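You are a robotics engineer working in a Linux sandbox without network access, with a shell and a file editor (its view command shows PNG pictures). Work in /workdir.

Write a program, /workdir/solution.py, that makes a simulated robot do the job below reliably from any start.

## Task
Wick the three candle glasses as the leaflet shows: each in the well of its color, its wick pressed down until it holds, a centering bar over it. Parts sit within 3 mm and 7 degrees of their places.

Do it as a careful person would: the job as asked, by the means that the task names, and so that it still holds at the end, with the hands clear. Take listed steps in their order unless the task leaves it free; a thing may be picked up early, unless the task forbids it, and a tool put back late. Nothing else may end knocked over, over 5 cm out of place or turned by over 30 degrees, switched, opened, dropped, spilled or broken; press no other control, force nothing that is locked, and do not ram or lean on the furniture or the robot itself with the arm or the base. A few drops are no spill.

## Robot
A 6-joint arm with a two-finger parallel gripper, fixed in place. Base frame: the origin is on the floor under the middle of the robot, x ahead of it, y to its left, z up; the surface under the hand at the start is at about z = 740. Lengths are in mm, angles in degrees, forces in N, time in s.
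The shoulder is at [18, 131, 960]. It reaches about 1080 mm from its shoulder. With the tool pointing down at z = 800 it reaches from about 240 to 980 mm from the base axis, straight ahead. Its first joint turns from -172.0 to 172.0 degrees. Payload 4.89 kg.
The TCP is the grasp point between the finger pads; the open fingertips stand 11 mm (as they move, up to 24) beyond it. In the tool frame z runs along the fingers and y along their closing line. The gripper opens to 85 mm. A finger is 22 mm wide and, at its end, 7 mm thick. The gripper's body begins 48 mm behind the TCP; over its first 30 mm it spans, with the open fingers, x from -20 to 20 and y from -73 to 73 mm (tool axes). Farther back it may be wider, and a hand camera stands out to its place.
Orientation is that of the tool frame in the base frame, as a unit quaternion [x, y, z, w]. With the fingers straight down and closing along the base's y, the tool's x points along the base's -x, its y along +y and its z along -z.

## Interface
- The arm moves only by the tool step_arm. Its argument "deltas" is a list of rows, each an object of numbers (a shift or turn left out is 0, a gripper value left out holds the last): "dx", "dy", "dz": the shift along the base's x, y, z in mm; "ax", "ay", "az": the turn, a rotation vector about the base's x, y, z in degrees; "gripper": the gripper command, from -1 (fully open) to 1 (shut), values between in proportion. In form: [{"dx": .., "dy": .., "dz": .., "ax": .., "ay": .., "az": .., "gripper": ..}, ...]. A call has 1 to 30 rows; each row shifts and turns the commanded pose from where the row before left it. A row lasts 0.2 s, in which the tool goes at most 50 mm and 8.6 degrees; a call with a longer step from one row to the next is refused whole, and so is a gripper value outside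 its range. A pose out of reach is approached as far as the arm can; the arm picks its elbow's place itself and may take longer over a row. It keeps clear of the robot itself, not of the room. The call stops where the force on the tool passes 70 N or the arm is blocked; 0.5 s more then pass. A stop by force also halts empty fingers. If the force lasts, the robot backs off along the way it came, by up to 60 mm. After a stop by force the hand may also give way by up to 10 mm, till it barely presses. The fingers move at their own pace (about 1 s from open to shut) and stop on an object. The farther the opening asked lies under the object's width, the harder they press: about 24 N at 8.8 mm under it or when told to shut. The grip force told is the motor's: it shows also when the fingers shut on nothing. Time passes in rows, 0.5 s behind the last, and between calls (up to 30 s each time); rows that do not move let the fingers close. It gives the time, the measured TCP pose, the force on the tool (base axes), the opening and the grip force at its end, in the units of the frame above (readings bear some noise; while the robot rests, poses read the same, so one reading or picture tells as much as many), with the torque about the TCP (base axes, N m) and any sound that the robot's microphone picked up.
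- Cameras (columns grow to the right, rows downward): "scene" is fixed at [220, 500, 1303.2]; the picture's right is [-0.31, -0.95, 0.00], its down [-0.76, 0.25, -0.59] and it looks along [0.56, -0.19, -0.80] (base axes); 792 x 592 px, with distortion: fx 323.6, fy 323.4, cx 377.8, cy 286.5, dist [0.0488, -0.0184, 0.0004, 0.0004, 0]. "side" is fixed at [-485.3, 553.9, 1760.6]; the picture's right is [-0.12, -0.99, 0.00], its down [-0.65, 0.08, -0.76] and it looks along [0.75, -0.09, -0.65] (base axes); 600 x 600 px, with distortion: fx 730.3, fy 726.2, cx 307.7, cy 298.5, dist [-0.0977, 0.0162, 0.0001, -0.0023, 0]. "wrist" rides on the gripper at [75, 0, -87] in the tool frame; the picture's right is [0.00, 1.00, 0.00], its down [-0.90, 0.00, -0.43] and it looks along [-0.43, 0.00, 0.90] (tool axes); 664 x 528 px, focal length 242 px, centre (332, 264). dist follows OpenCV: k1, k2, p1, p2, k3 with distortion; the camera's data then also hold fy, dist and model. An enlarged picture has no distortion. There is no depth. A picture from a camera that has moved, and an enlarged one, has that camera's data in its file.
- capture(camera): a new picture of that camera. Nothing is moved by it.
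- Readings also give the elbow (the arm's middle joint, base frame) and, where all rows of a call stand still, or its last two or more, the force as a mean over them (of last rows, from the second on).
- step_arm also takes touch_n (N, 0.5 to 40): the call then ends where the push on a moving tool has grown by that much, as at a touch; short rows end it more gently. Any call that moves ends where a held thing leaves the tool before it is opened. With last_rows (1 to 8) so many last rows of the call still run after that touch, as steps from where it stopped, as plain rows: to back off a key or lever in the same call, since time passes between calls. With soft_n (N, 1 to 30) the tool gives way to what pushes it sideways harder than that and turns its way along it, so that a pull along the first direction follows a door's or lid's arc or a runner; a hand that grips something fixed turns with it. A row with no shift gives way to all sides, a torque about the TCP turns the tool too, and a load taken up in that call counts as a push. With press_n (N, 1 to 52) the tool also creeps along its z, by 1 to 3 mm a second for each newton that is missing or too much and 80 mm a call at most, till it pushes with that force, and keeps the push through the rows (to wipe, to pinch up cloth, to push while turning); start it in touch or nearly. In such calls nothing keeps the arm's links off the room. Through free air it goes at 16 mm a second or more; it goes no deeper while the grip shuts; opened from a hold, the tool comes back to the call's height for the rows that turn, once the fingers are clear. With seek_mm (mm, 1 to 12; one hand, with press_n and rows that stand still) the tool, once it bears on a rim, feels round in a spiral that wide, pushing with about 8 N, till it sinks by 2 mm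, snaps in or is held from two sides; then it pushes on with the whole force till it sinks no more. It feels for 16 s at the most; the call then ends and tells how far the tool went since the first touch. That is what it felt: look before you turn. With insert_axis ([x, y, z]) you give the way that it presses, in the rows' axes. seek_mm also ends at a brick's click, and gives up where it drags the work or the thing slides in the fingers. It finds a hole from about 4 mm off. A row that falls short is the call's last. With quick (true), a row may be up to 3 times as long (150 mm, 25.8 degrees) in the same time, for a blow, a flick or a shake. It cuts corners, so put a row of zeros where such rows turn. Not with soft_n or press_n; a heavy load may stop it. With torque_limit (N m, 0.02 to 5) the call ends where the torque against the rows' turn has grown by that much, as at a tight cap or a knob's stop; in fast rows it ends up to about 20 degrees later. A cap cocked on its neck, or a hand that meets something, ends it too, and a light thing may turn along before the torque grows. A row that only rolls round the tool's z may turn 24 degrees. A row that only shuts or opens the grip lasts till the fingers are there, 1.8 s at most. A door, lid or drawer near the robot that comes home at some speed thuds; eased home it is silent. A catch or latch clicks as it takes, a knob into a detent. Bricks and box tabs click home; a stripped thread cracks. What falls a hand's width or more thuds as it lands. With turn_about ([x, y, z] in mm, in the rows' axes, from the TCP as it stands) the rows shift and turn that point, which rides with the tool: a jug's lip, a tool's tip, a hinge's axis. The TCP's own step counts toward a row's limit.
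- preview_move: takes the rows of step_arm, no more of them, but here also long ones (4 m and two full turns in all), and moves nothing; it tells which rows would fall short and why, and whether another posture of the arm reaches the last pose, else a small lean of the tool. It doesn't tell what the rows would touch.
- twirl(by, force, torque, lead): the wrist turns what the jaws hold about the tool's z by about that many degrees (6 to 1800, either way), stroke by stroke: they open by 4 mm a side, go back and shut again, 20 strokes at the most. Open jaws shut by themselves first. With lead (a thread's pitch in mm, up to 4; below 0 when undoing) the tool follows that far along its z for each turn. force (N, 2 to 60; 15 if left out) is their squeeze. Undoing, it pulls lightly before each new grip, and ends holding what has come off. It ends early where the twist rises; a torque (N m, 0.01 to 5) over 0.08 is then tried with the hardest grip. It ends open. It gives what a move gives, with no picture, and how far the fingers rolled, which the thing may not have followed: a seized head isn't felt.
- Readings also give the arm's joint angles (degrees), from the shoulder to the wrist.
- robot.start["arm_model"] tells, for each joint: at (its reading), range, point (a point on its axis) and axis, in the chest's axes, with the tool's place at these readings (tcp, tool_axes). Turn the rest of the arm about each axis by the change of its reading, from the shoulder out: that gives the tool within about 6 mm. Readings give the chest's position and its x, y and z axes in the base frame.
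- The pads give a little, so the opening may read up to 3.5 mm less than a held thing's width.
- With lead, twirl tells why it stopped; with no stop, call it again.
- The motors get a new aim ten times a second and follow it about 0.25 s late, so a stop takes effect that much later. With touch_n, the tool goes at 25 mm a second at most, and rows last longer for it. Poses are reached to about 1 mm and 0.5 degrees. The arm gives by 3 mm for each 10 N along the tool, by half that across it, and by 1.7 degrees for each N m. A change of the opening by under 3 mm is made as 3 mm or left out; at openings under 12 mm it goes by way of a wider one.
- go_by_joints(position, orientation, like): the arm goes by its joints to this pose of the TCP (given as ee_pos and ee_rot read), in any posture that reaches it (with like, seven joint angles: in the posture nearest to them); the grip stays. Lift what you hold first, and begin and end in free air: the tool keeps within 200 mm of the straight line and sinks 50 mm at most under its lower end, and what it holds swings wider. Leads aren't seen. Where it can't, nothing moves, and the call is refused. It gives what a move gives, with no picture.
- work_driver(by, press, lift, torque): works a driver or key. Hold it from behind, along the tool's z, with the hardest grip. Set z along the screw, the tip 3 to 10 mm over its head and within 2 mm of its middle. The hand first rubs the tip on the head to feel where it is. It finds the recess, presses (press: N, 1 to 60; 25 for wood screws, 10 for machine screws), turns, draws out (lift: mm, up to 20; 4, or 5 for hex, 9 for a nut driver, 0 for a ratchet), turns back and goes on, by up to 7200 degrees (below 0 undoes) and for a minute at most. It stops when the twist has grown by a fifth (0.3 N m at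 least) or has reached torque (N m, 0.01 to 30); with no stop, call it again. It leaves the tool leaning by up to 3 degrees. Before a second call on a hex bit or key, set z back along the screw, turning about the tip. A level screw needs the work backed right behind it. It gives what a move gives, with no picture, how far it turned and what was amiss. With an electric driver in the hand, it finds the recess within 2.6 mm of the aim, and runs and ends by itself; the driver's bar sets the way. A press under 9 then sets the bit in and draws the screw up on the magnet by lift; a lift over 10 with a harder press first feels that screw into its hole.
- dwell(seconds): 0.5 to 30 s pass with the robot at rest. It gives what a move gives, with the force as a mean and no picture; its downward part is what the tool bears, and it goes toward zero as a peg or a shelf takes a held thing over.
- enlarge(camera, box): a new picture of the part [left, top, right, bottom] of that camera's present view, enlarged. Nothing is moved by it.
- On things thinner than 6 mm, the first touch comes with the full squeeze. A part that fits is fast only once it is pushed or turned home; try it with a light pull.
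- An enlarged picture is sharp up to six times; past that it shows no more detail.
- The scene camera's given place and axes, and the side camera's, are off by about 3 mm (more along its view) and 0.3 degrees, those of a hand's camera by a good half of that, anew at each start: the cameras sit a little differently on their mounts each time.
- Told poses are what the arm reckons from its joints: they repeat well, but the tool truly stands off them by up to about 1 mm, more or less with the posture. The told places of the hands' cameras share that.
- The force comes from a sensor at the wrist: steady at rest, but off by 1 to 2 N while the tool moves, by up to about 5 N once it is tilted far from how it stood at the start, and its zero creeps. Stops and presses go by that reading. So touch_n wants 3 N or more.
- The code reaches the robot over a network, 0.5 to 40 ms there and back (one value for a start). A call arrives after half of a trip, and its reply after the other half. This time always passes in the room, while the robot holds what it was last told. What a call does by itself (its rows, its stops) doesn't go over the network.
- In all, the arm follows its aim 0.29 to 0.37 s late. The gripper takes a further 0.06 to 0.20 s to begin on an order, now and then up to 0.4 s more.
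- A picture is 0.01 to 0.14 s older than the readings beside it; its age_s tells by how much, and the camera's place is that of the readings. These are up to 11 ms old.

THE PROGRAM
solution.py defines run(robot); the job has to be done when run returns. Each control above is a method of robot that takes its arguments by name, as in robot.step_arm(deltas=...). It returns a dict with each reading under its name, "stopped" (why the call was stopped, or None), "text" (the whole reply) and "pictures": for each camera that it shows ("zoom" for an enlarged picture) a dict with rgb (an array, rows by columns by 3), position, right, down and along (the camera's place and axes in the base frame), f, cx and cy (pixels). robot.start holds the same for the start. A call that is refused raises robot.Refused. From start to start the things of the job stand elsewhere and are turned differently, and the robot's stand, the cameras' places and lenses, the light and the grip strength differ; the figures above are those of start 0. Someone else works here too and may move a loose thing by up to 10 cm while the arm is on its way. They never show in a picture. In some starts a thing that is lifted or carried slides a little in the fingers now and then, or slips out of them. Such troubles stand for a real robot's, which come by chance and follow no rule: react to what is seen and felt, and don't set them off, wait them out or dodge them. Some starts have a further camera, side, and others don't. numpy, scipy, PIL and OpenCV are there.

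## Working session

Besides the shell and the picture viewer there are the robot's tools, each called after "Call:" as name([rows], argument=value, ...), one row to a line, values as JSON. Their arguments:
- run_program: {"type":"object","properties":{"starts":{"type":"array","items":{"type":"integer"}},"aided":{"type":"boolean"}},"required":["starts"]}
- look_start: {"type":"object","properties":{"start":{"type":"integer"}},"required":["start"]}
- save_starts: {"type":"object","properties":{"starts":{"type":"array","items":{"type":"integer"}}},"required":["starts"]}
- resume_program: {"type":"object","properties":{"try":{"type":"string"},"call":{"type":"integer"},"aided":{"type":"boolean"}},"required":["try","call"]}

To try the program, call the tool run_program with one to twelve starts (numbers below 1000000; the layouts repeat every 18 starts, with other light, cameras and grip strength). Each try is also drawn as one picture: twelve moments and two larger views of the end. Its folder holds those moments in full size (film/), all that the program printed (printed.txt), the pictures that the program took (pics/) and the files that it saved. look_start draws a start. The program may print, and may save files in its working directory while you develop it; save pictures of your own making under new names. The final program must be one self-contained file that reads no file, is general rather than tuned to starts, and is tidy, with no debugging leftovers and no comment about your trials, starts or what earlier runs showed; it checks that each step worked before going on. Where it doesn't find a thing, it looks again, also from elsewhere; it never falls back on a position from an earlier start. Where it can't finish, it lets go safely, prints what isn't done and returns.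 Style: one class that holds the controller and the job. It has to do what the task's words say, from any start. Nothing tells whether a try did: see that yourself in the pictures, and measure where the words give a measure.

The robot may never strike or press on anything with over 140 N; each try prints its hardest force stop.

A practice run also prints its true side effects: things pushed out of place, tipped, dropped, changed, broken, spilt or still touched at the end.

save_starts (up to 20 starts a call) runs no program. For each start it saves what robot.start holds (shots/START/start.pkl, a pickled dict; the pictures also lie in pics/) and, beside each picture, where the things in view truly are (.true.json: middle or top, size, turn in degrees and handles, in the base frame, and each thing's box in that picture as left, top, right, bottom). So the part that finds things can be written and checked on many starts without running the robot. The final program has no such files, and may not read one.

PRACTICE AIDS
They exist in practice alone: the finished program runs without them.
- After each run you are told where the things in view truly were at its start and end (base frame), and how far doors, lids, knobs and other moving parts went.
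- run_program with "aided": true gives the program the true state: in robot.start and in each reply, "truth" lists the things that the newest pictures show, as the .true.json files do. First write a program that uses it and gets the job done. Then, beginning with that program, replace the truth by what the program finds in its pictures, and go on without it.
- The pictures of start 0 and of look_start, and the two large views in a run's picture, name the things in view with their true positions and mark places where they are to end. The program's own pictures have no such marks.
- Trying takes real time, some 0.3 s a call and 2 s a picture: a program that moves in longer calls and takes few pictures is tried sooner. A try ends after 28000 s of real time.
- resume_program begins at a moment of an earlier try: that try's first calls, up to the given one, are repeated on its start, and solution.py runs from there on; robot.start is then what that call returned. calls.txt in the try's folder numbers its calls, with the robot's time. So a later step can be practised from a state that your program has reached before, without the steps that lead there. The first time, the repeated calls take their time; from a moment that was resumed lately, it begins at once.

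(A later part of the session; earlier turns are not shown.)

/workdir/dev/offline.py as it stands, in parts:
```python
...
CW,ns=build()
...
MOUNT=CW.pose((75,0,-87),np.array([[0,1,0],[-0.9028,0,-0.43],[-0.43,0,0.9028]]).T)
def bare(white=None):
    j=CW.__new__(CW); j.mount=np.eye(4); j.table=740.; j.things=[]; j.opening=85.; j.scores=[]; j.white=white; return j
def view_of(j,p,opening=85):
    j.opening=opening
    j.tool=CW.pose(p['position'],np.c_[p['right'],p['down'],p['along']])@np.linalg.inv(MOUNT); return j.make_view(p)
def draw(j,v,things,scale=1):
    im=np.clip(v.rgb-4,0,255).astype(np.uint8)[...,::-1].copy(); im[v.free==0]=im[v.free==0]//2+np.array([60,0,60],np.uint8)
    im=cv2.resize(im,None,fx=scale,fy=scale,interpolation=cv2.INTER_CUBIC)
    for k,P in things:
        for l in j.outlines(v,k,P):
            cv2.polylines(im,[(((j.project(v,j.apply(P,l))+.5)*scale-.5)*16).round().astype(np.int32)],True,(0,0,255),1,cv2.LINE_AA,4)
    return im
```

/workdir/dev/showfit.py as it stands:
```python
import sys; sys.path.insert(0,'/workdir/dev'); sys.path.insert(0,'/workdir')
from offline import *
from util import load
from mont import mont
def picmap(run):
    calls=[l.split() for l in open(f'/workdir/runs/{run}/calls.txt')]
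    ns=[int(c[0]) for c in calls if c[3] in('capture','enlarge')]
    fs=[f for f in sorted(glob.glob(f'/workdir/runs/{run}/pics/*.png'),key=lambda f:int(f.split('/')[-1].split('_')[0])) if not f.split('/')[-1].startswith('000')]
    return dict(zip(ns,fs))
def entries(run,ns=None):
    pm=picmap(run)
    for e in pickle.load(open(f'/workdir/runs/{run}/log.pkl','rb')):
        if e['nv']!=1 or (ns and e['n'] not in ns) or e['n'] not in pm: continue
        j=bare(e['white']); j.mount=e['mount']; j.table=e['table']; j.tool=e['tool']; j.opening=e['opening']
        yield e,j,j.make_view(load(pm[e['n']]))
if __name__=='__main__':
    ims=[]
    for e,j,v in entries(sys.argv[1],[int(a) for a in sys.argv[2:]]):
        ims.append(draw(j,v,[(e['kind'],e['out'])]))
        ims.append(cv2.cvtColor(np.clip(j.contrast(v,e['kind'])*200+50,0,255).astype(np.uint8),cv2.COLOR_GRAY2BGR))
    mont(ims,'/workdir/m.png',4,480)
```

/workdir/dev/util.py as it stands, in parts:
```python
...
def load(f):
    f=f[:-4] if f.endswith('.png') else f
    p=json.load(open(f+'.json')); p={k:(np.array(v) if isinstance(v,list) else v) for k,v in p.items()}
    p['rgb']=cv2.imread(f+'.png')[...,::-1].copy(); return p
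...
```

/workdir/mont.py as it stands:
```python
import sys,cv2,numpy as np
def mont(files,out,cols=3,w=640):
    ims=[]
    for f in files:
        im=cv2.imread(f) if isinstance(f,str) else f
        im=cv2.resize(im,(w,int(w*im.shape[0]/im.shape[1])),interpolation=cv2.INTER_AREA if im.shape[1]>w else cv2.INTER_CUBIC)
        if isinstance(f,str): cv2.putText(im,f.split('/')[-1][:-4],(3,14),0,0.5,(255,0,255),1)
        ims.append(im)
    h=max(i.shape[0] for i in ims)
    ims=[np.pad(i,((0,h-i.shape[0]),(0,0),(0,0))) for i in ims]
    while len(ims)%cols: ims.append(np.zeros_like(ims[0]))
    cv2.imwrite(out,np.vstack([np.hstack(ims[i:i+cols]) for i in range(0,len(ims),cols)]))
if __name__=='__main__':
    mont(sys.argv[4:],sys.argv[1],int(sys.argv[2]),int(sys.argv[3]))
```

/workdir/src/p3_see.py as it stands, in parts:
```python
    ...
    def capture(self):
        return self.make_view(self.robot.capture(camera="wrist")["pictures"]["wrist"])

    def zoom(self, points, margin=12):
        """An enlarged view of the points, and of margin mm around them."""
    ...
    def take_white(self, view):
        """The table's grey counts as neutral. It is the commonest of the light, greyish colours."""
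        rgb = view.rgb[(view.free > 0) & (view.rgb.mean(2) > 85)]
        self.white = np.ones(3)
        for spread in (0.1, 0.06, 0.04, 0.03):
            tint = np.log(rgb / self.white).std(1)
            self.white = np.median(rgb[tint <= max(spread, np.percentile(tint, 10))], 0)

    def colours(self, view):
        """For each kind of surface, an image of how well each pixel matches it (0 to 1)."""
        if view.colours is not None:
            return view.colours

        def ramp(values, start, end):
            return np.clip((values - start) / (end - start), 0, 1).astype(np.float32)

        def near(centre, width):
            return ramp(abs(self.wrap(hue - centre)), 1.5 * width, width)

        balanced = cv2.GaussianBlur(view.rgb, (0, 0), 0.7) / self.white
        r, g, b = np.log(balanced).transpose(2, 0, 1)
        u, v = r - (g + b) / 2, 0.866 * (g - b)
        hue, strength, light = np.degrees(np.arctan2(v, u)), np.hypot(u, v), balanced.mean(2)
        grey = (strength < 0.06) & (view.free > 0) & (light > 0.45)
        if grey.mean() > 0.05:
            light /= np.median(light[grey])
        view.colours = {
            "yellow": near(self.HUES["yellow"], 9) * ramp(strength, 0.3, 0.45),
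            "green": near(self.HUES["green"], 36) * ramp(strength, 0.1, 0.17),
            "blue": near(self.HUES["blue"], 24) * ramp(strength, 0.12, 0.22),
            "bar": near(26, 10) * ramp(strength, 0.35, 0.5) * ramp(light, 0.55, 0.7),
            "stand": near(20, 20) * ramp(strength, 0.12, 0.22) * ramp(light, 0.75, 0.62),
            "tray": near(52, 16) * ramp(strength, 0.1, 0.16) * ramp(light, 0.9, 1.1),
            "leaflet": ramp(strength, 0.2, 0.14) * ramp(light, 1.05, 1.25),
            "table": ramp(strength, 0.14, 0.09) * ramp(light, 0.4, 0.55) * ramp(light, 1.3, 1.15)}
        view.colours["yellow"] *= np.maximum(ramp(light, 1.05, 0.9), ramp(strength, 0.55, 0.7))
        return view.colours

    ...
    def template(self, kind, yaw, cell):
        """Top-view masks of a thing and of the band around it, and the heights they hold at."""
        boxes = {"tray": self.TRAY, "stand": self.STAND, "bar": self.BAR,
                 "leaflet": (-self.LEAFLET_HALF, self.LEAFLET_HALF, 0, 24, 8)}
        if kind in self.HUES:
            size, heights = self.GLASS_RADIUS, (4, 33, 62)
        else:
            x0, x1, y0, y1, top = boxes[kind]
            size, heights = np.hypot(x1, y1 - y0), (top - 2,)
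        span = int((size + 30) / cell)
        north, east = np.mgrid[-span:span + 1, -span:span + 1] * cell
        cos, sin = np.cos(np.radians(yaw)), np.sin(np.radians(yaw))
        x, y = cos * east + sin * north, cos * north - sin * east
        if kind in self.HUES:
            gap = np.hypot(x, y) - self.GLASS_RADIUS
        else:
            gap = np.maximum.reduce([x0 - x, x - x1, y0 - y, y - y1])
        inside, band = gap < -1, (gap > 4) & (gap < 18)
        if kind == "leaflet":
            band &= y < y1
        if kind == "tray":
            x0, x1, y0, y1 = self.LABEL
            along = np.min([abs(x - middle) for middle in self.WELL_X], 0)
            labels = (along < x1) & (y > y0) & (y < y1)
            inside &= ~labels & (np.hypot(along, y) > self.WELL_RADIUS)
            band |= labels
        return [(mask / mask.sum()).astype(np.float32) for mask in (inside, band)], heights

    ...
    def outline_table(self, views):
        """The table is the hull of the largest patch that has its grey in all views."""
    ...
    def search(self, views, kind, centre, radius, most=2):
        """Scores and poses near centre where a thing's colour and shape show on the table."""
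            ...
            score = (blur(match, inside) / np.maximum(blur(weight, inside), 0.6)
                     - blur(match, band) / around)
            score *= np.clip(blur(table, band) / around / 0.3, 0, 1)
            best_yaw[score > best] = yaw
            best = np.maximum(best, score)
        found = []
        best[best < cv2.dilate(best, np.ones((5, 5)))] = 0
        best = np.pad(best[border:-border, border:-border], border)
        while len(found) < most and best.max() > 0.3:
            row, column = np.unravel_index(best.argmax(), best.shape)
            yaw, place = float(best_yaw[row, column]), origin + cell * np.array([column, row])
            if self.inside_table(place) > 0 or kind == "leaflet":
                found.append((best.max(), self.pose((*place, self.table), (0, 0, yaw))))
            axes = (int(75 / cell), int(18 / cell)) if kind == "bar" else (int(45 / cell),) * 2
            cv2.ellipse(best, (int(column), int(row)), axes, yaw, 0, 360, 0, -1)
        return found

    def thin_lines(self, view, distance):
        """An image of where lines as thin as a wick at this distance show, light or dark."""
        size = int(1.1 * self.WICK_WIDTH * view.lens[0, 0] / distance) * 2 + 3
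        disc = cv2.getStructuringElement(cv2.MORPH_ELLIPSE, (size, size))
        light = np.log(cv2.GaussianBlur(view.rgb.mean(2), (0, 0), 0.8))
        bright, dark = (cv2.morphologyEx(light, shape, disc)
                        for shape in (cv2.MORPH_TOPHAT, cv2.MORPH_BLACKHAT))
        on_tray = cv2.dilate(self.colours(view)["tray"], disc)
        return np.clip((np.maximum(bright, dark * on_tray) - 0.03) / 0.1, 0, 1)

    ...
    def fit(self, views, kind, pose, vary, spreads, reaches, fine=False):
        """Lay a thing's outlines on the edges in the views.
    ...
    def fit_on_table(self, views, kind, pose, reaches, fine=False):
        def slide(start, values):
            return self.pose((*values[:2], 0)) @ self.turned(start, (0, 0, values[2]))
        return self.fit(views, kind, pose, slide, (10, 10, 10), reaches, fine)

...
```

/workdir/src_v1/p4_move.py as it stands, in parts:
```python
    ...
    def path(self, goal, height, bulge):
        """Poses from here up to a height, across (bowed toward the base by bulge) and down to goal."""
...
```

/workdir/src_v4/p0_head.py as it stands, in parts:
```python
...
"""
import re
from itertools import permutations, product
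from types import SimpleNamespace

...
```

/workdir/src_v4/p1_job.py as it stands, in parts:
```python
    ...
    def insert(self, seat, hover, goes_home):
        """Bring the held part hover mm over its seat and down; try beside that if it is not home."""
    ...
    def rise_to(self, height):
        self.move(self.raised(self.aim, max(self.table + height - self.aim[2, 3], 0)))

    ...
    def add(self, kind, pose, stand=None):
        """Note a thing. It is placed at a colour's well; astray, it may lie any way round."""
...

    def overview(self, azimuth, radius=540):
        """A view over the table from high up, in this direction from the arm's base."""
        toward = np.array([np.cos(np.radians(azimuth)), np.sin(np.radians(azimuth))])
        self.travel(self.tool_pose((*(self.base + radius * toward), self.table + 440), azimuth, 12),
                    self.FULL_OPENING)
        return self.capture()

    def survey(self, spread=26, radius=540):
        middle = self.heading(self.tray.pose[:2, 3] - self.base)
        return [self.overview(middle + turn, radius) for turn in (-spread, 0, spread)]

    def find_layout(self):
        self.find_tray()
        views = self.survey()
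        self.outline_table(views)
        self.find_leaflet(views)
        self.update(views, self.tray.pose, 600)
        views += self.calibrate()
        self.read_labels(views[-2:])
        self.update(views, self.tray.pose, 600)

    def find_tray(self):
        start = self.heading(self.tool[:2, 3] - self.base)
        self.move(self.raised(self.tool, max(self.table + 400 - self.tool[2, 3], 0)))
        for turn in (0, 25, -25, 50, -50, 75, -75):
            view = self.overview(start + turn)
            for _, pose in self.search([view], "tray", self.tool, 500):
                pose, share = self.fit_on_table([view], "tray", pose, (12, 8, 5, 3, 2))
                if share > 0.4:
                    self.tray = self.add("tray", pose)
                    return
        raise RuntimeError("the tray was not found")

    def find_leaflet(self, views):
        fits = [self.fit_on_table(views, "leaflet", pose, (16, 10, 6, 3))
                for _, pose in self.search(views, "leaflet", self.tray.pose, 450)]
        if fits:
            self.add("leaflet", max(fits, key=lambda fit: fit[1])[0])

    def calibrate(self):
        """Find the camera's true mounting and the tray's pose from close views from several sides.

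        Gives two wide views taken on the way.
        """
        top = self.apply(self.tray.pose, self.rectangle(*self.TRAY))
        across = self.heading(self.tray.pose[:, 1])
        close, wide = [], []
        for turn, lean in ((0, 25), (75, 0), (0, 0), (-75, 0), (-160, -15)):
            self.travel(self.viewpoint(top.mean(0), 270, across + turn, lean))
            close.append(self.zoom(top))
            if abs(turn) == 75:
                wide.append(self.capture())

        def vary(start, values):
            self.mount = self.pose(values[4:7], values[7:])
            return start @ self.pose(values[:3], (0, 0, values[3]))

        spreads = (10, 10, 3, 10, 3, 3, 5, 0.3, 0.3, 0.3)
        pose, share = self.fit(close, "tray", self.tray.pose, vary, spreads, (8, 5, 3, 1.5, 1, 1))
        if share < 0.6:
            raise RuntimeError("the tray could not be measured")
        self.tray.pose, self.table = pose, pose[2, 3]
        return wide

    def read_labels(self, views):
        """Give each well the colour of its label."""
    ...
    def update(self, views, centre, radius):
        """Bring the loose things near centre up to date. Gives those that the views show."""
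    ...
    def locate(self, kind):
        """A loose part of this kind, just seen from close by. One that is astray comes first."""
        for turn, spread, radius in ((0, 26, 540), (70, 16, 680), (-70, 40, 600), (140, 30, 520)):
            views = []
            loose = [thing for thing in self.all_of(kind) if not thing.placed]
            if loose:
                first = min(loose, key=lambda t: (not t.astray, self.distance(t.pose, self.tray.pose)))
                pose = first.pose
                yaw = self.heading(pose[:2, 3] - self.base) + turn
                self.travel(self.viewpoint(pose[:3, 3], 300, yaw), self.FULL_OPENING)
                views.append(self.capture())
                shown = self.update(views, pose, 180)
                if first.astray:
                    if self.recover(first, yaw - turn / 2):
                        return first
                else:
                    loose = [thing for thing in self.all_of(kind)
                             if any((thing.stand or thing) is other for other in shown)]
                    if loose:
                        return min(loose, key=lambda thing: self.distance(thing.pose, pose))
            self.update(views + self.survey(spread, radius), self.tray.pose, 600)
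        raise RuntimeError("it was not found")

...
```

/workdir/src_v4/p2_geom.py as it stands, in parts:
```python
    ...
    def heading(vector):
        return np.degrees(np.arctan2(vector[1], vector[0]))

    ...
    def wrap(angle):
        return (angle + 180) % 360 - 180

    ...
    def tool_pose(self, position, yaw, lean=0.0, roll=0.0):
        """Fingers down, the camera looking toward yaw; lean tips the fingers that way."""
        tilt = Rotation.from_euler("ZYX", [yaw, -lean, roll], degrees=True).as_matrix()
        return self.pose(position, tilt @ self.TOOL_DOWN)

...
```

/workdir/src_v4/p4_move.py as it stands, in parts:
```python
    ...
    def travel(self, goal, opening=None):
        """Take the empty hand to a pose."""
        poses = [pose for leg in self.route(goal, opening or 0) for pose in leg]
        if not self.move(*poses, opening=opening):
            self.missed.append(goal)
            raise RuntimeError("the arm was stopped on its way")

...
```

```bash
cd /workdir && rm -f m.png && cat runs/021_start105/calls.txt | cut -c1-150 | tail -16; python3 - <<'EOF'
import sys; sys.path.insert(0,'/workdir/dev')
from showfit import *
run='021_start105'
e=pickle.load(open(f'runs/{run}/log.pkl','rb'))[-1]
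j=bare(e['white']); j.mount=e['mount']; j.table=e['table']
ims=[]
for f in sorted(glob.glob(f'runs/{run}/pics/*zoom.png')):
    v=view_of(j,load(f)); ims.append(draw(j,v,[('tray',e['out'])]))
    print(f, json.load(open(f[:-3]+'json')))
mont(ims,'m.png',3,600)
EOF
```

```text
7 10.6 s capture
8 13.2 s step_arm
9 13.2 s capture
10 24.4 s step_arm
11 24.4 s enlarge
12 29.6 s step_arm
13 29.6 s enlarge
14 29.7 s capture
15 32.9 s step_arm
16 32.9 s enlarge
17 36.1 s step_arm
18 36.1 s enlarge
19 36.2 s capture
20 41.9 s step_arm
21 41.9 s enlarge
22 43.7 s step_arm
runs/021_start105/pics/014_zoom.png {'position': [473.7, 264.5, 988.1], 'right': [-0.7063, 0.7079, -0.0036], 'down': [0.4482, 0.451, 0.7718], 'along': [0.5481, 0.5435, -0.6358], 'f': 450.6, 'cx': 332.9, 'cy': 420.2, 'age_s': 0.028}
runs/021_start105/pics/017_zoom.png {'position': [597.0, 334.9, 1028.7], 'right': [-0.8678, -0.497, 0.0019], 'down': [-0.4471, 0.7823, 0.4337], 'along': [-0.2171, 0.3755, -0.901], 'f': 399.7, 'cx': 368.3, 'cy': 435.6, 'age_s': 0.053}
runs/021_start105/pics/020_zoom.png {'position': [552.5, 341.9, 1029.0], 'right': [-0.7074, 0.7068, 0.0035], 'down': [0.6395, 0.6377, 0.4295], 'along': [0.3014, 0.306, -0.903], 'f': 485.9, 'cx': 337.0, 'cy': 427.5, 'age_s': 0.039}
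runs/021_start105/pics/023_zoom.png {'position': [547.1, 387.7, 1029.2], 'right': [0.497, 0.8677, -0.0003], 'down': [0.7841, -0.449, 0.4285], 'along': [0.3716, -0.2132, -0.9036], 'f': 399.7, 'cx': 303.9, 'cy': 435.6, 'age_s': 0.028}
runs/021_start105/pics/027_zoom.png {'position': [566.2, 337.9, 1030.2], 'right': [0.9061, -0.4231, -0.0007], 'down': [-0.4159, -0.891, 0.1822], 'along': [-0.0778, -0.1648, -0.9833], 'f': 502.6, 'cx': 336.1, 'cy': 437.3, 'age_s': 0.036}
```

View /workdir/m.png

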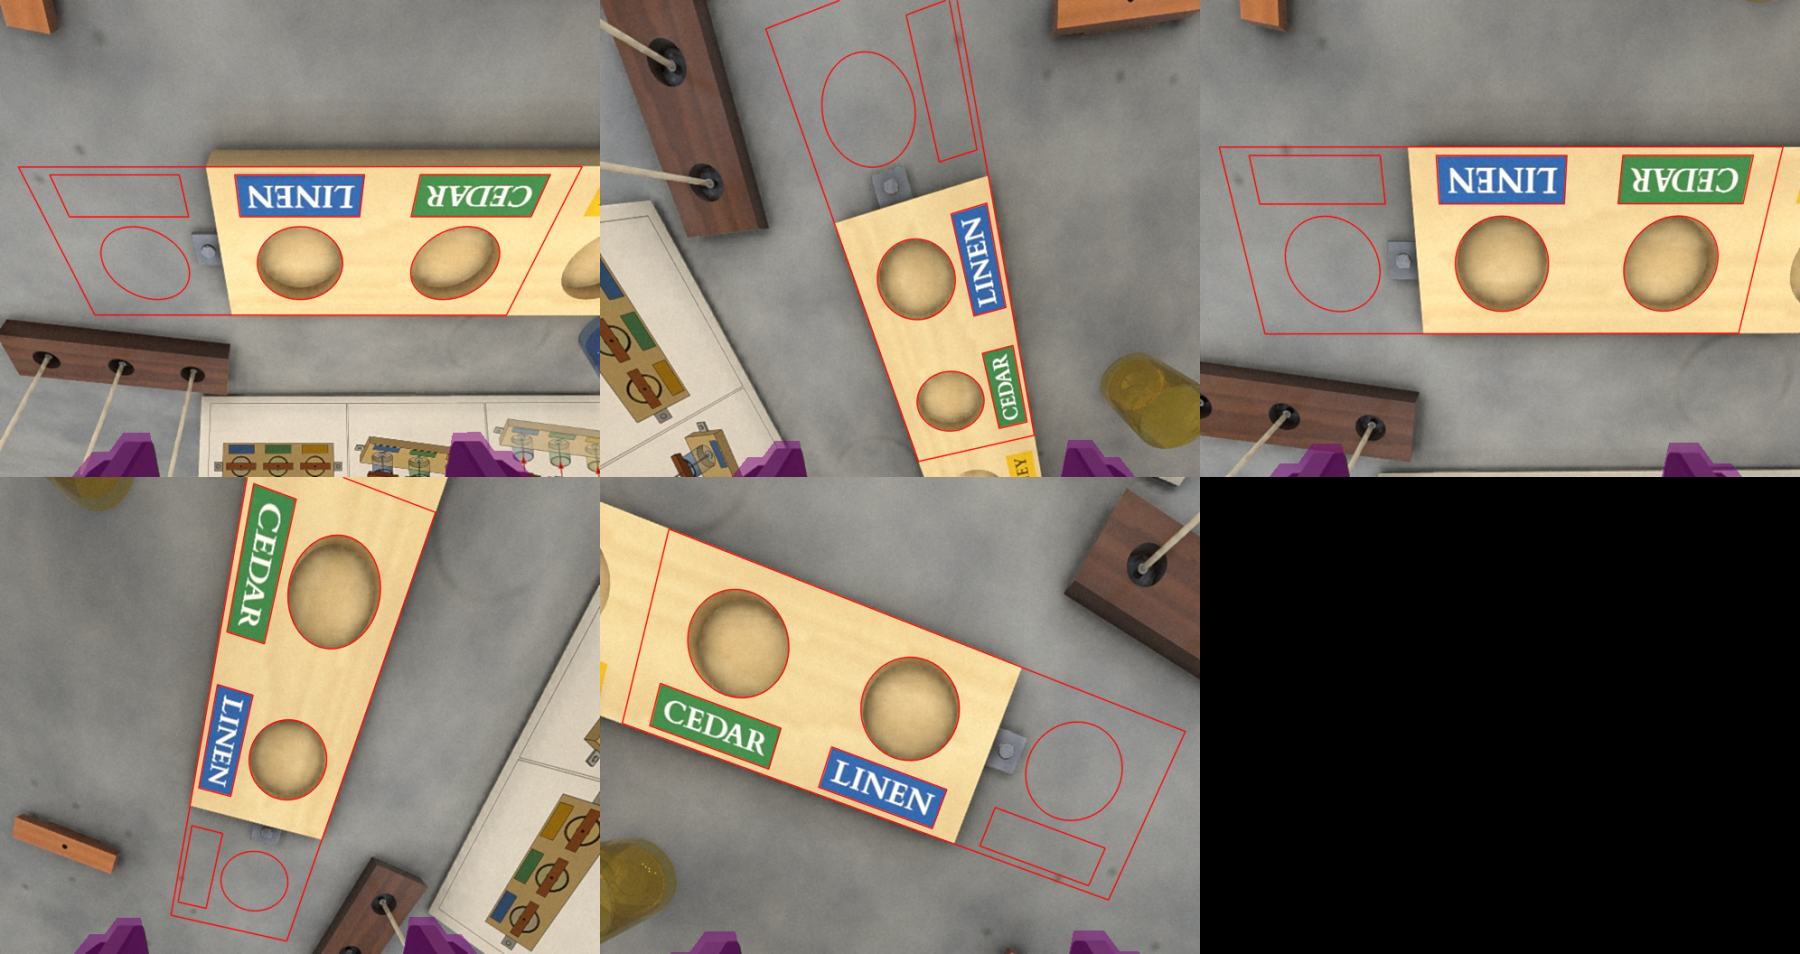

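```bash
cd /workdir && cat runs/021_start109/log.txt | cut -c1-260 | head; python3 - <<'EOF'
import sys; sys.path.insert(0,'/workdir/dev')
from offline import *
R=[]
names=set()
for d in sorted(glob.glob('shots/*')):
    st=pickle.load(open(d+'/start.pkl','rb'))
    c=CW(NS(start=st))
    T={}
    for f in glob.glob(d+'/pics/*.true.json'):
        J=json.load(open(f))
        for t in (J if isinstance(J,list) else J.get('things',J)):
            names.add(t['name']); T.setdefault(t['name'],t)
    tr=[t for n,t in T.items() if 'tray' in n]
    if not tr: continue
    p=np.array(tr[0].get('centre',tr[0].get('top')))[:2]-c.base
    h=c.heading(c.tool[:2,3]-c.base)
    R.append((c.wrap(c.heading(p)-h),np.linalg.norm(p),h,c.heading(p),np.linalg.norm(c.tool[:2,3]-c.base),c.tool[2,3],*c.base))
R=np.array(R); print(names,len(R)); print(np.percentile(R,[0,5,25,50,75,95,100],axis=0))
EOF
```

```text
  ! 8 ['out of reach, approached as far as the arm can: row 11 (row 11: the ar'] [-59.7, 466.3, 1179.4] 85.2 [0.8, 0.9, 0.5]
Stopped: the arm was stopped on its way.
Not done: yellow glass, green glass, blue glass, yellow wick, green wick, blue wick, yellow bar, green bar, blue bar.
{'centering bar', 'yellow candle glass', 'green candle glass', 'candle wick', 'blue candle glass', 'wick stand', 'wicking leaflet'} 0Traceback (most recent call last):
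  File "<stdin>", line 18, in <module>
    return _quantile_unchecked(
        a, q, axis, out, overwrite_input, method, keepdims, weights)
    return _ureduce(a,
                    func=_quantile_ureduce_func,
    ...<5 lines>...
                    overwrite_input=overwrite_input,
                    method=method)
    r = func(a, **kwargs)
    result = _quantile(arr,
                       quantiles=q,
    ...<2 lines>...
                       out=out,
                       weights=wgt)
    slices_having_nans = np.isnan(arr[-1, ...])
                                  ~~~^^^^^^^^^
IndexError: index -1 is out of bounds for axis 0 with size 0
```

```bash
cd /workdir && python3 - <<'EOF'
import sys; sys.path.insert(0,'/workdir/dev')
from offline import *
R=[];A=[]
for d in sorted(glob.glob('shots/*')):
    st=pickle.load(open(d+'/start.pkl','rb'))
    c=CW(NS(start=st))
    T=[]
    for f in glob.glob(d+'/pics/*.true.json'):
        J=json.load(open(f))
        T+=(J if isinstance(J,list) else J.get('things',J))
    lf=[t for t in T if 'leaflet' in t['name']]
    h=c.heading(c.tool[:2,3]-c.base)
    for t in T:
        if 'leaflet' not in t['name']:
            p=np.array(t['centre'])[:2]-c.base; A.append((c.wrap(c.heading(p)-h),np.linalg.norm(p),c.heading(p)))
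    if not lf: continue
    p=np.array(lf[0]['centre'])[:2]-c.base
    R.append((c.wrap(c.heading(p)-h),np.linalg.norm(p),h,c.heading(p),np.linalg.norm(c.tool[:2,3]-c.base),c.tool[2,3],*c.base,lf[0]['yaw']))
R=np.array(R); print(len(R)); print(np.percentile(R,[0,5,25,50,75,95,100],axis=0)); print(np.percentile(A,[0,5,25,50,75,95,100],axis=0))
EOF
grep -n "row 11" -r runs/021_start109/*.txt | head -2 | cut -c1-400
```

```text
11
[[ -20.87  837.79   35.33   38.9   509.05  981.4    59.8    -0.2   -49.  ]
 [ -19.56  866.36   38.45   39.12  511.08  989.35   59.8    -0.15  -48.5 ]
 [  -8.76  895.21   42.19   40.91  534.58 1003.1    59.9    -0.1   -46.5 ]
 [  -1.97  898.29   43.27   43.4   548.37 1016.6    60.      0.    -45.  ]
 [   2.63  907.8    52.25   45.36  577.13 1039.1    60.05    0.05  -45.  ]
 [  10.54  936.9    61.72   50.58  590.31 1073.6    60.15    0.15  -44.  ]
 [  11.06  942.93   64.27   55.8   594.4  1090.3    60.2     0.2   -43.  ]]
[[-82.04 398.52  -0.62]
 [-58.24 493.09  12.24]
 [-27.8  631.27  24.2 ]
 [ -3.33 755.37  33.46]
 [ 21.88 814.73  57.67]
 [ 57.   919.59  71.99]
 [ 90.92 999.67  80.71]]
runs/021_start109/log.txt:1:  ! 8 ['out of reach, approached as far as the arm can: row 11 (row 11: the ar'] [-59.7, 466.3, 1179.4] 85.2 [0.8, 0.9, 0.5]
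```

```bash
cd /workdir && python3 - <<'EOF'
p='/workdir/src/p1_job.py'
s=open(p).read()
old=s[s.index('    def overview(self'):s.index('    def calibrate(self):')]
new='''    def overview(self, azimuth, radius=540):
        """A view over the table from high up, as near as the arm gets to this side of its base."""
        toward = np.array([np.cos(np.radians(azimuth)), np.sin(np.radians(azimuth))])
        with suppress(RuntimeError):
            self.travel(self.tool_pose((*(self.base + radius * toward), self.table + 440), azimuth, 12),
                        self.FULL_OPENING)
        return self.capture()

    def survey(self, centre, spread=26, radius=540):
        middle = self.heading(centre[:2, 3] - self.base)
        return [self.overview(middle + turn, radius) for turn in (-spread, 0, spread)]

    def find_layout(self):
        views = self.find_tray()
        self.outline_table(views)
        leaflet, share = self.best_match(views, "leaflet", self.tray.pose, (16, 10, 6, 3))
        if share > 0:
            self.add("leaflet", leaflet)
        self.update(views, self.tray.pose, 600)
        views += self.calibrate()
        self.read_labels(views[-2:])
        self.update(views, self.tray.pose, 600)

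    def find_tray(self):
        """Look round until the tray shows, then find it in a survey. Gives the survey's views."""
        start, reaches = self.heading(self.tool[:2, 3] - self.base), (12, 8, 5, 3, 2)
        self.rise_to(400)
        for turn in (0, -25, 25, -50, 50, -75, 75):
            pose, share = self.best_match([self.overview(start + turn)], "tray", self.tool, reaches)
            if share > 0.35:
                views = self.survey(pose)
                pose, share = self.best_match(views, "tray", pose, reaches)
                if share > 0.35:
                    self.tray = self.add("tray", pose)
                    return views
        raise RuntimeError("the tray was not found")

    def best_match(self, views, kind, centre, reaches):
        """The pose near centre where a thing's outline fits best, and the share of it that does."""
        fits = [self.fit_on_table(views, kind, pose, reaches)
                for _, pose in self.search(views, kind, centre, 500, 4)]
        return max(fits, key=lambda fit: fit[1], default=(centre, 0))

'''
s=s.replace(old,new)
s=s.replace("self.update(views + self.survey(spread, radius), self.tray.pose, 600)","self.update(views + self.survey(self.tray.pose, spread, radius), self.tray.pose, 600)")
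open(p,'w').write(s)
p='/workdir/src/p0_head.py'
s=open(p).read()
s=s.replace("import re\n","import re\nfrom contextlib import suppress\n")
open(p,'w').write(s)
p='/workdir/src/p3_see.py'
s=open(p).read()
old=s[s.index('            labels = (along < x1)'):s.index('        return [(mask / mask.sum())')]
new='''            label_gap = np.maximum.reduce([along - x1, y0 - y, y - y1])
            inside, band = label_gap < -1, band | (label_gap > 4) & (label_gap < 12)
'''
s=s.replace(old,new)
s=s.replace('''        if kind == "tray":
            x0, x1, y0, y1 = self.LABEL
            along =''','''        if kind == "tray":  # it is known by its row of labels
            x0, x1, y0, y1 = self.LABEL
            along =''')
s=s.replace('"tray": near(52, 16)','"pale wood": near(52, 16)')
s=s.replace('self.colours(view)["tray"], disc','self.colours(view)["pale wood"], disc')
s=s.replace('''        return view.colours

    # ---''','''        view.colours["tray"] = np.maximum.reduce([view.colours[colour] for colour in self.HUES])
        return view.colours

    # ---''')
open(p,'w').write(s)
EOF
cat > dev/t_find.py <<'EOF'
import sys; sys.path.insert(0,'/workdir/dev')
from showfit import *
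for run in sys.argv[1:]:
  for d in sorted(glob.glob('/workdir/runs/'+run+'*')):
    fs=sorted(glob.glob(d+'/pics/*wrist.png'))
    j=bare(); j.table_outline=None
    j.take_white(view_of(j,load(fs[0])))
    V=[view_of(j,load(f)) for f in fs[1:5]]
    out=[]
    c=V[0].told@np.linalg.inv(MOUNT)
    for views in (V[:1],V[1:]):
        t=time.time()
        S=j.search(views,'tray',c,500,4)
        F=[j.fit_on_table(views,'tray',p,(12,8,5,3,2)) for _,p in S]
        out.append(' '.join('%.2f/%.2f'%(s[0],f[1]) for s,f in zip(S,F)))
        if F: c=max(F,key=lambda f:f[1])[0]
        out.append('%s'%c[:2,3].round())
    print(d[-12:],j.white,' | '.join(out))
EOF
python3 dev/t_find.py 021 019 2>&1 | cut -c1-200
```

```text
021_start100 [160. 161. 156.] 0.76/0.32 0.72/0.75 0.48/0.12 0.47/0.26 | [555. 696.] | 0.75/0.30 0.68/0.74 0.46/0.24 0.45/0.20 | [556. 696.]
021_start101 [140. 143. 144.] 0.81/0.30 0.78/0.89 0.56/0.17 0.54/0.50 | [483. 619.] | 0.80/0.31 0.76/0.88 0.54/0.18 0.49/0.23 | [483. 620.]
021_start102 [126. 123. 120.] 0.92/0.99 0.82/0.36 0.62/0.58 0.59/0.61 | [516. 444.] | 0.88/0.99 0.77/0.35 0.59/0.58 0.57/0.61 | [516. 444.]
021_start103 [158. 154. 145.] 0.86/0.96 0.84/0.37 0.82/0.81 0.80/0.32 | [552. 408.] | 0.84/0.60 0.82/0.24 0.55/0.38 0.55/0.16 | [550. 409.]
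021_start104 [131. 135. 135.] 0.91/0.37 0.84/0.98 0.60/0.19 0.60/0.25 | [483. 551.] | 0.83/0.30 0.80/0.88 0.56/0.16 0.56/0.23 | [483. 551.]
021_start105 [145. 144. 140.] 0.72/0.42 0.50/0.25 0.49/0.56 | [586. 376.] | 0.83/0.97 0.82/0.36 0.56/0.59 0.56/0.66 | [516. 446.]
021_start106 [147. 165. 166.] 0.73/0.91 0.70/0.35 0.54/0.11 0.53/0.19 | [655. 583.] | 0.72/0.68 0.70/0.27 0.57/0.16 0.53/0.09 | [654. 585.]
021_start107 [136. 139. 133.] 0.85/0.38 0.85/1.00 0.58/0.19 0.56/0.59 | [588. 444.] | 0.86/0.29 0.86/0.79 0.58/0.15 0.56/0.46 | [588. 446.]
021_start108 [173. 166. 156.] 0.81/0.34 0.77/0.92 0.52/0.10 0.51/0.25 | [589. 585.] | 0.80/0.29 0.77/0.83 0.50/0.23 0.49/0.18 | [589. 586.]
021_start109 [259. 258. 257.] 0.76/0.10 0.72/0.05 0.62/0.19 0.52/0.31 | [485. 491.] | 0.54/0.02 0.53/0.05 0.53/0.04 0.45/0.22 | [924. 989.]
021_start110 [162. 159. 151.] 0.56/0.25 0.47/0.63 0.39/0.13 0.38/0.16 | [693. 482.] | 0.83/0.34 0.78/0.93 0.64/0.21 0.61/0.10 | [622. 552.]
021_start111 [150. 148. 145.] 0.82/0.96 0.79/0.38 0.74/0.88 0.52/0.23 | [517. 441.] | 0.84/0.78 0.84/0.27 0.57/0.17 0.56/0.53 | [517. 444.]
/019_start13 [155. 146. 137.] 0.88/0.93 0.84/0.31 0.57/0.16 0.56/0.59 | [548. 408.] | 0.85/0.88 0.82/0.29 0.54/0.55 0.54/0.21 | [549. 408.]
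/019_start14 [126. 122. 120.] 0.84/0.34 0.82/0.95 0.57/0.17 0.55/0.24 | [483. 550.] | 0.82/0.26 0.78/0.77 0.55/0.16 0.53/0.21 | [481. 552.]
s/019_start2 [178. 176. 174.] 0.78/0.32 0.74/0.88 0.68/0.16 0.66/0.12 | [622. 551.] | 0.77/0.27 0.73/0.74 0.64/0.17 0.64/0.09 | [622. 550.]
s/019_start9 [147. 147. 146.] 0.82/0.35 0.81/0.10 0.79/0.11 0.79/0.97 | [590. 444.] | 0.80/0.30 0.78/0.80 0.55/0.15 0.54/0.05 | [589. 444.]
```

```bash
cd /workdir && rm -f m.png && python3 - <<'EOF'
import sys; sys.path.insert(0,'/workdir/dev')
from showfit import *
d='runs/021_start109'
fs=sorted(glob.glob(d+'/pics/*wrist.png'))
j=bare(); j.table_outline=None
j.take_white(view_of(j,load(fs[0])))
ims=[]
for f in (fs[1],fs[3]):
    v=view_of(j,load(f)); c=v.told@np.linalg.inv(MOUNT)
    S=j.search([v],'tray',c,500,4)
    F=[j.fit_on_table([v],'tray',p,(12,8,5,3,2)) for _,p in S]
    print([(round(float(s[0]),2),s[1][:2,3],round(f[1],2),f[0][:2,3]) for s,f in zip(S,F)])
    ims.append(draw(j,v,[('tray',f[0]) for f in F[:2]],2)[:800,:900])
    ims.append(cv2.resize(cv2.cvtColor((j.colours(v)['tray']*255).astype(np.uint8),cv2.COLOR_GRAY2BGR),None,fx=2,fy=2)[:800,:900])
mont(ims,'m.png',2,700)
EOF
```

```text
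[(0.76, array([427.43, 835.11]), np.float64(0.1), array([424.58, 831.13])), (0.72, array([343.43, 867.11]), np.float64(0.05), array([331.33, 859.94])), (0.62, array([ 583.43, 1007.11]), np.float64(0.19), array([570.77, 987.14])), (0.52, array([487.43, 491.11]), np.float64(0.31), array([485.04, 491.19]))]
[(0.56, array([347.5 , 853.79]), np.float64(0.07), array([352.14, 866.98])), (0.53, array([423.5 , 821.79]), np.float64(0.07), array([426.9 , 836.59])), (0.47, array([307.5 , 789.79]), np.float64(0.06), array([308.22, 792.59])), (0.47, array([371.5 , 741.79]), np.float64(0.05), array([361.92, 740.19]))]
```

View /workdir/m.png

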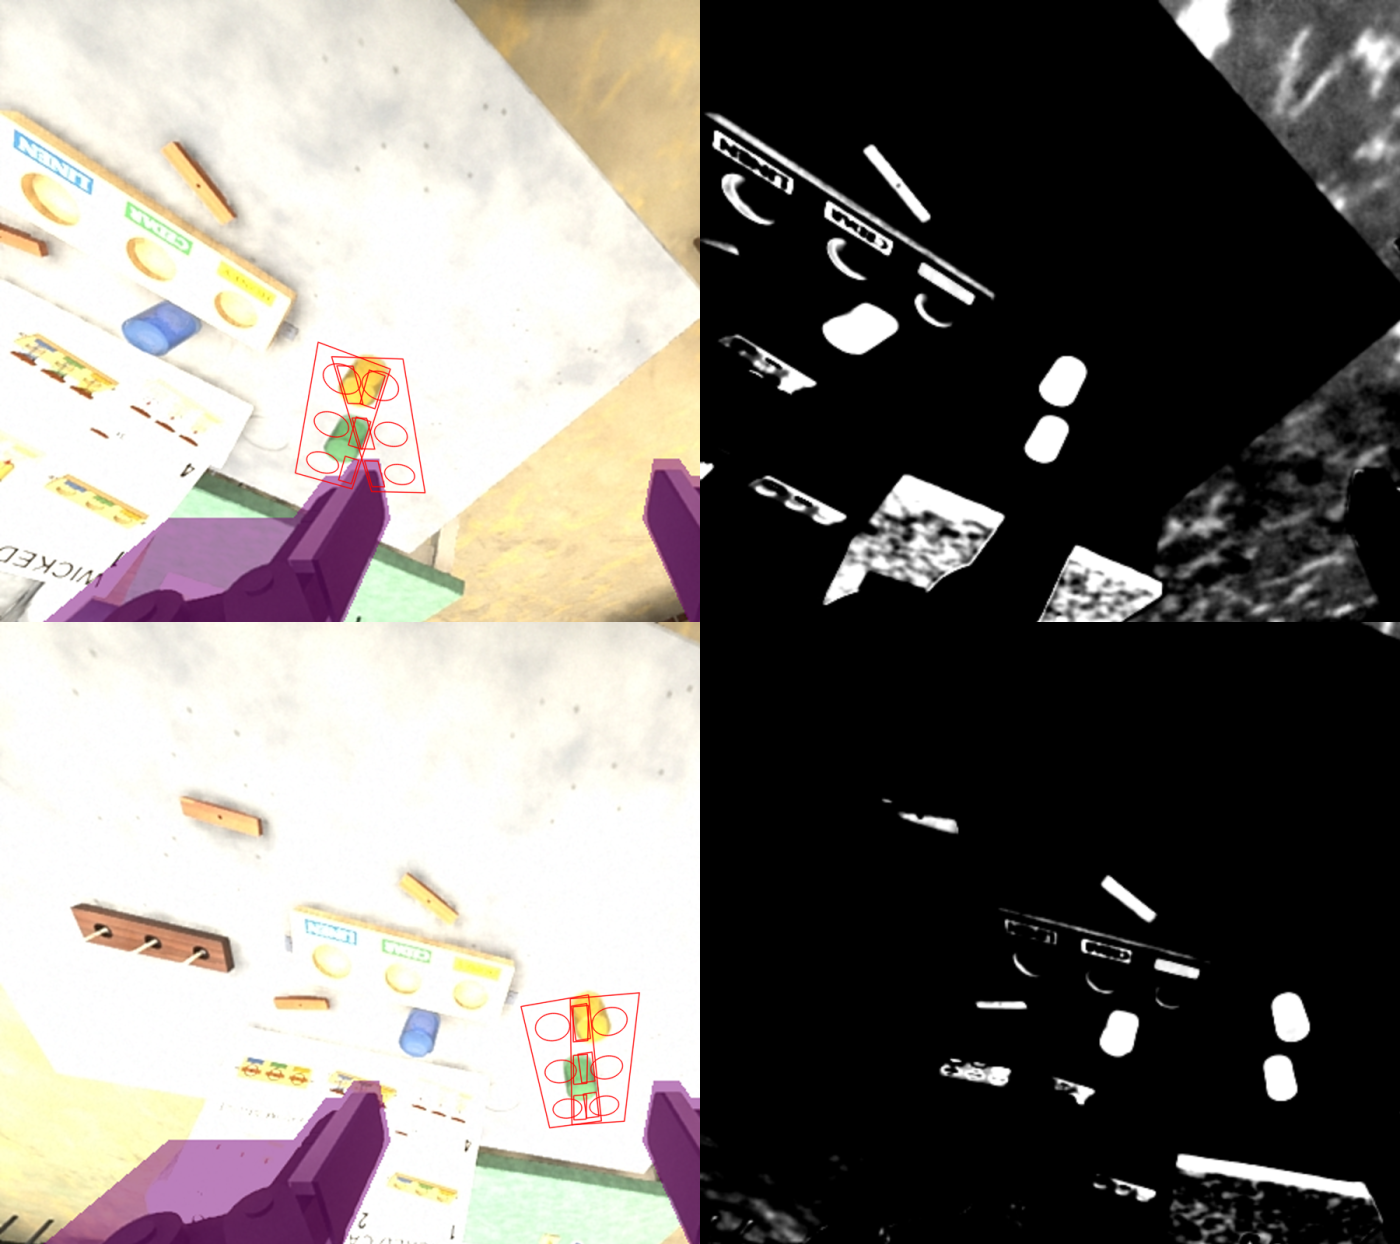

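```bash
cd /workdir && python3 - <<'EOF'
p='/workdir/src/p3_see.py'
s=open(p).read()
old=s[s.index('        if kind == "tray":  # it is known'):s.index('        return [(mask / mask.sum())')]
new='''        if kind == "tray":
            x0, x1, y0, y1 = self.LABEL
            along = np.min([abs(x - middle) for middle in self.WELL_X], 0)
            marks = (along < x1) & (y > y0) & (y < y1) | (np.hypot(along, y) < self.WELL_RADIUS)
            inside, band = inside & ~marks, band + 1.5 * marks
'''
s=s.replace(old,new)
s=s.replace('"pale wood": near(52, 16)','"tray": near(52, 16)')
s=s.replace('self.colours(view)["pale wood"], disc','self.colours(view)["tray"], disc')
s=s.replace('''        view.colours["tray"] = np.maximum.reduce([view.colours[colour] for colour in self.HUES])
''','''        for kind in ("tray", "leaflet"):  # these are the first to glare in a bright picture
            view.colours[kind] = np.maximum(view.colours[kind], ramp(view.rgb.min(2), 225, 250))
''')
open(p,'w').write(s)
EOF
sed -i 's/best.max() > 0.3/best.max() > 0.2/' src/p3_see.py; python3 dev/t_find.py 021 019 2>&1 | cut -c1-200;  sed -i 's/best.max() > 0.2/best.max() > 0.3/' src/p3_see.py
```

```text
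021_start100 [160. 161. 156.] 0.51/0.29 0.45/0.55 0.42/0.48 0.23/0.22 | [626. 626.] | 0.51/0.28 0.45/0.52 0.42/0.45 0.22/0.22 | [627. 625.]
021_start101 [140. 143. 144.] 0.64/0.89 0.45/0.59 0.41/0.50 0.24/0.28 | [483. 619.] | 0.60/0.88 0.44/0.57 0.42/0.49 0.23/0.28 | [483. 620.]
021_start102 [126. 123. 120.] 0.65/0.99 0.43/0.61 0.40/0.58 0.21/0.27 | [516. 444.] | 0.65/0.99 0.43/0.61 0.40/0.58 0.21/0.31 | [516. 444.]
021_start103 [158. 154. 145.] 0.66/0.96 0.44/0.59 0.41/0.81 0.27/0.24 | [552. 408.] | 0.65/0.60 0.44/0.38 0.41/0.36 0.21/0.12 | [550. 409.]
021_start104 [131. 135. 135.] 0.62/0.98 0.44/0.61 0.41/0.58 0.23/0.22 | [483. 551.] | 0.64/0.88 0.44/0.58 0.41/0.52 0.22/0.23 | [483. 551.]
021_start105 [145. 144. 140.] 0.45/0.56 0.31/0.25 0.24/0.16 | [586. 376.] | 0.64/0.97 0.42/0.59 0.40/0.66 0.21/0.14 | [516. 446.]
021_start106 [147. 165. 166.] 0.57/0.91 0.46/0.62 0.43/0.54 0.23/0.19 | [655. 583.] | 0.52/0.68 0.43/0.48 0.41/0.43 0.22/0.24 | [654. 585.]
021_start107 [136. 139. 133.] 0.66/1.00 0.43/0.61 0.41/0.59 0.23/0.17 | [588. 444.] | 0.66/0.79 0.44/0.53 0.41/0.46 0.22/0.14 | [588. 446.]
021_start108 [173. 166. 156.] 0.60/0.92 0.44/0.61 0.41/0.51 0.22/0.22 | [589. 585.] | 0.59/0.83 0.44/0.56 0.42/0.48 0.21/0.26 | [589. 586.]
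021_start109 [259. 258. 257.] 0.73/0.59 0.41/0.34 0.35/0.15 0.34/0.11 | [549. 555.] | 0.57/0.56 0.37/0.28 0.31/0.37 0.28/0.21 | [549. 555.]
021_start110 [162. 159. 151.] 0.26/0.19 0.24/0.20 | [753. 433.] | 0.57/0.93 0.43/0.60 0.40/0.54 0.22/0.21 | [622. 552.]
021_start111 [150. 148. 145.] 0.60/0.96 0.46/0.60 0.30/0.22 0.24/0.18 | [517. 441.] | 0.68/0.78 0.44/0.52 0.42/0.48 0.22/0.15 | [517. 444.]
/019_start13 [155. 146. 137.] 0.67/0.93 0.44/0.59 0.43/0.52 0.22/0.19 | [548. 408.] | 0.65/0.88 0.44/0.55 0.41/0.49 0.21/0.12 | [549. 408.]
/019_start14 [126. 122. 120.] 0.62/0.95 0.45/0.60 0.41/0.55 0.24/0.19 | [483. 550.] | 0.61/0.77 0.44/0.53 0.41/0.47 0.22/0.23 | [481. 552.]
s/019_start2 [178. 176. 174.] 0.62/0.88 0.43/0.58 0.41/0.49 0.21/0.19 | [622. 551.] | 0.61/0.74 0.45/0.53 0.42/0.45 0.22/0.19 | [622. 550.]
s/019_start9 [147. 147. 146.] 0.66/0.97 0.44/0.63 0.41/0.56 0.24/0.19 | [590. 444.] | 0.66/0.80 0.43/0.56 0.41/0.49 0.21/0.24 | [589. 444.]
```

```bash
cd /workdir && rm -f m.png && python3 - <<'EOF'
import sys; sys.path.insert(0,'/workdir/dev')
from showfit import *
ims=[]
for d,k in (('runs/021_start100',3),('runs/021_start110',1)):
    fs=sorted(glob.glob(d+'/pics/*wrist.png'))
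    j=bare(); j.table_outline=None
    j.take_white(view_of(j,load(fs[0])))
    v=view_of(j,load(fs[k])); c=v.told@np.linalg.inv(MOUNT)
    S=j.search([v],'tray',c,500,4)
    print([(round(float(s[0]),2),s[1][:2,3]) for s in S])
    ims.append(draw(j,v,[('tray',f[1]) for f in S[:1]],2))
    ims.append(cv2.resize(cv2.cvtColor((j.colours(v)['tray']*255).astype(np.uint8),cv2.COLOR_GRAY2BGR),None,fx=2,fy=2))
mont(ims,'m.png',2,800)
EOF
```

```text
[(0.51, array([561.66, 704.27])), (0.44, array([625.66, 628.27])), (0.41, array([489.66, 764.27]))]
[]
```

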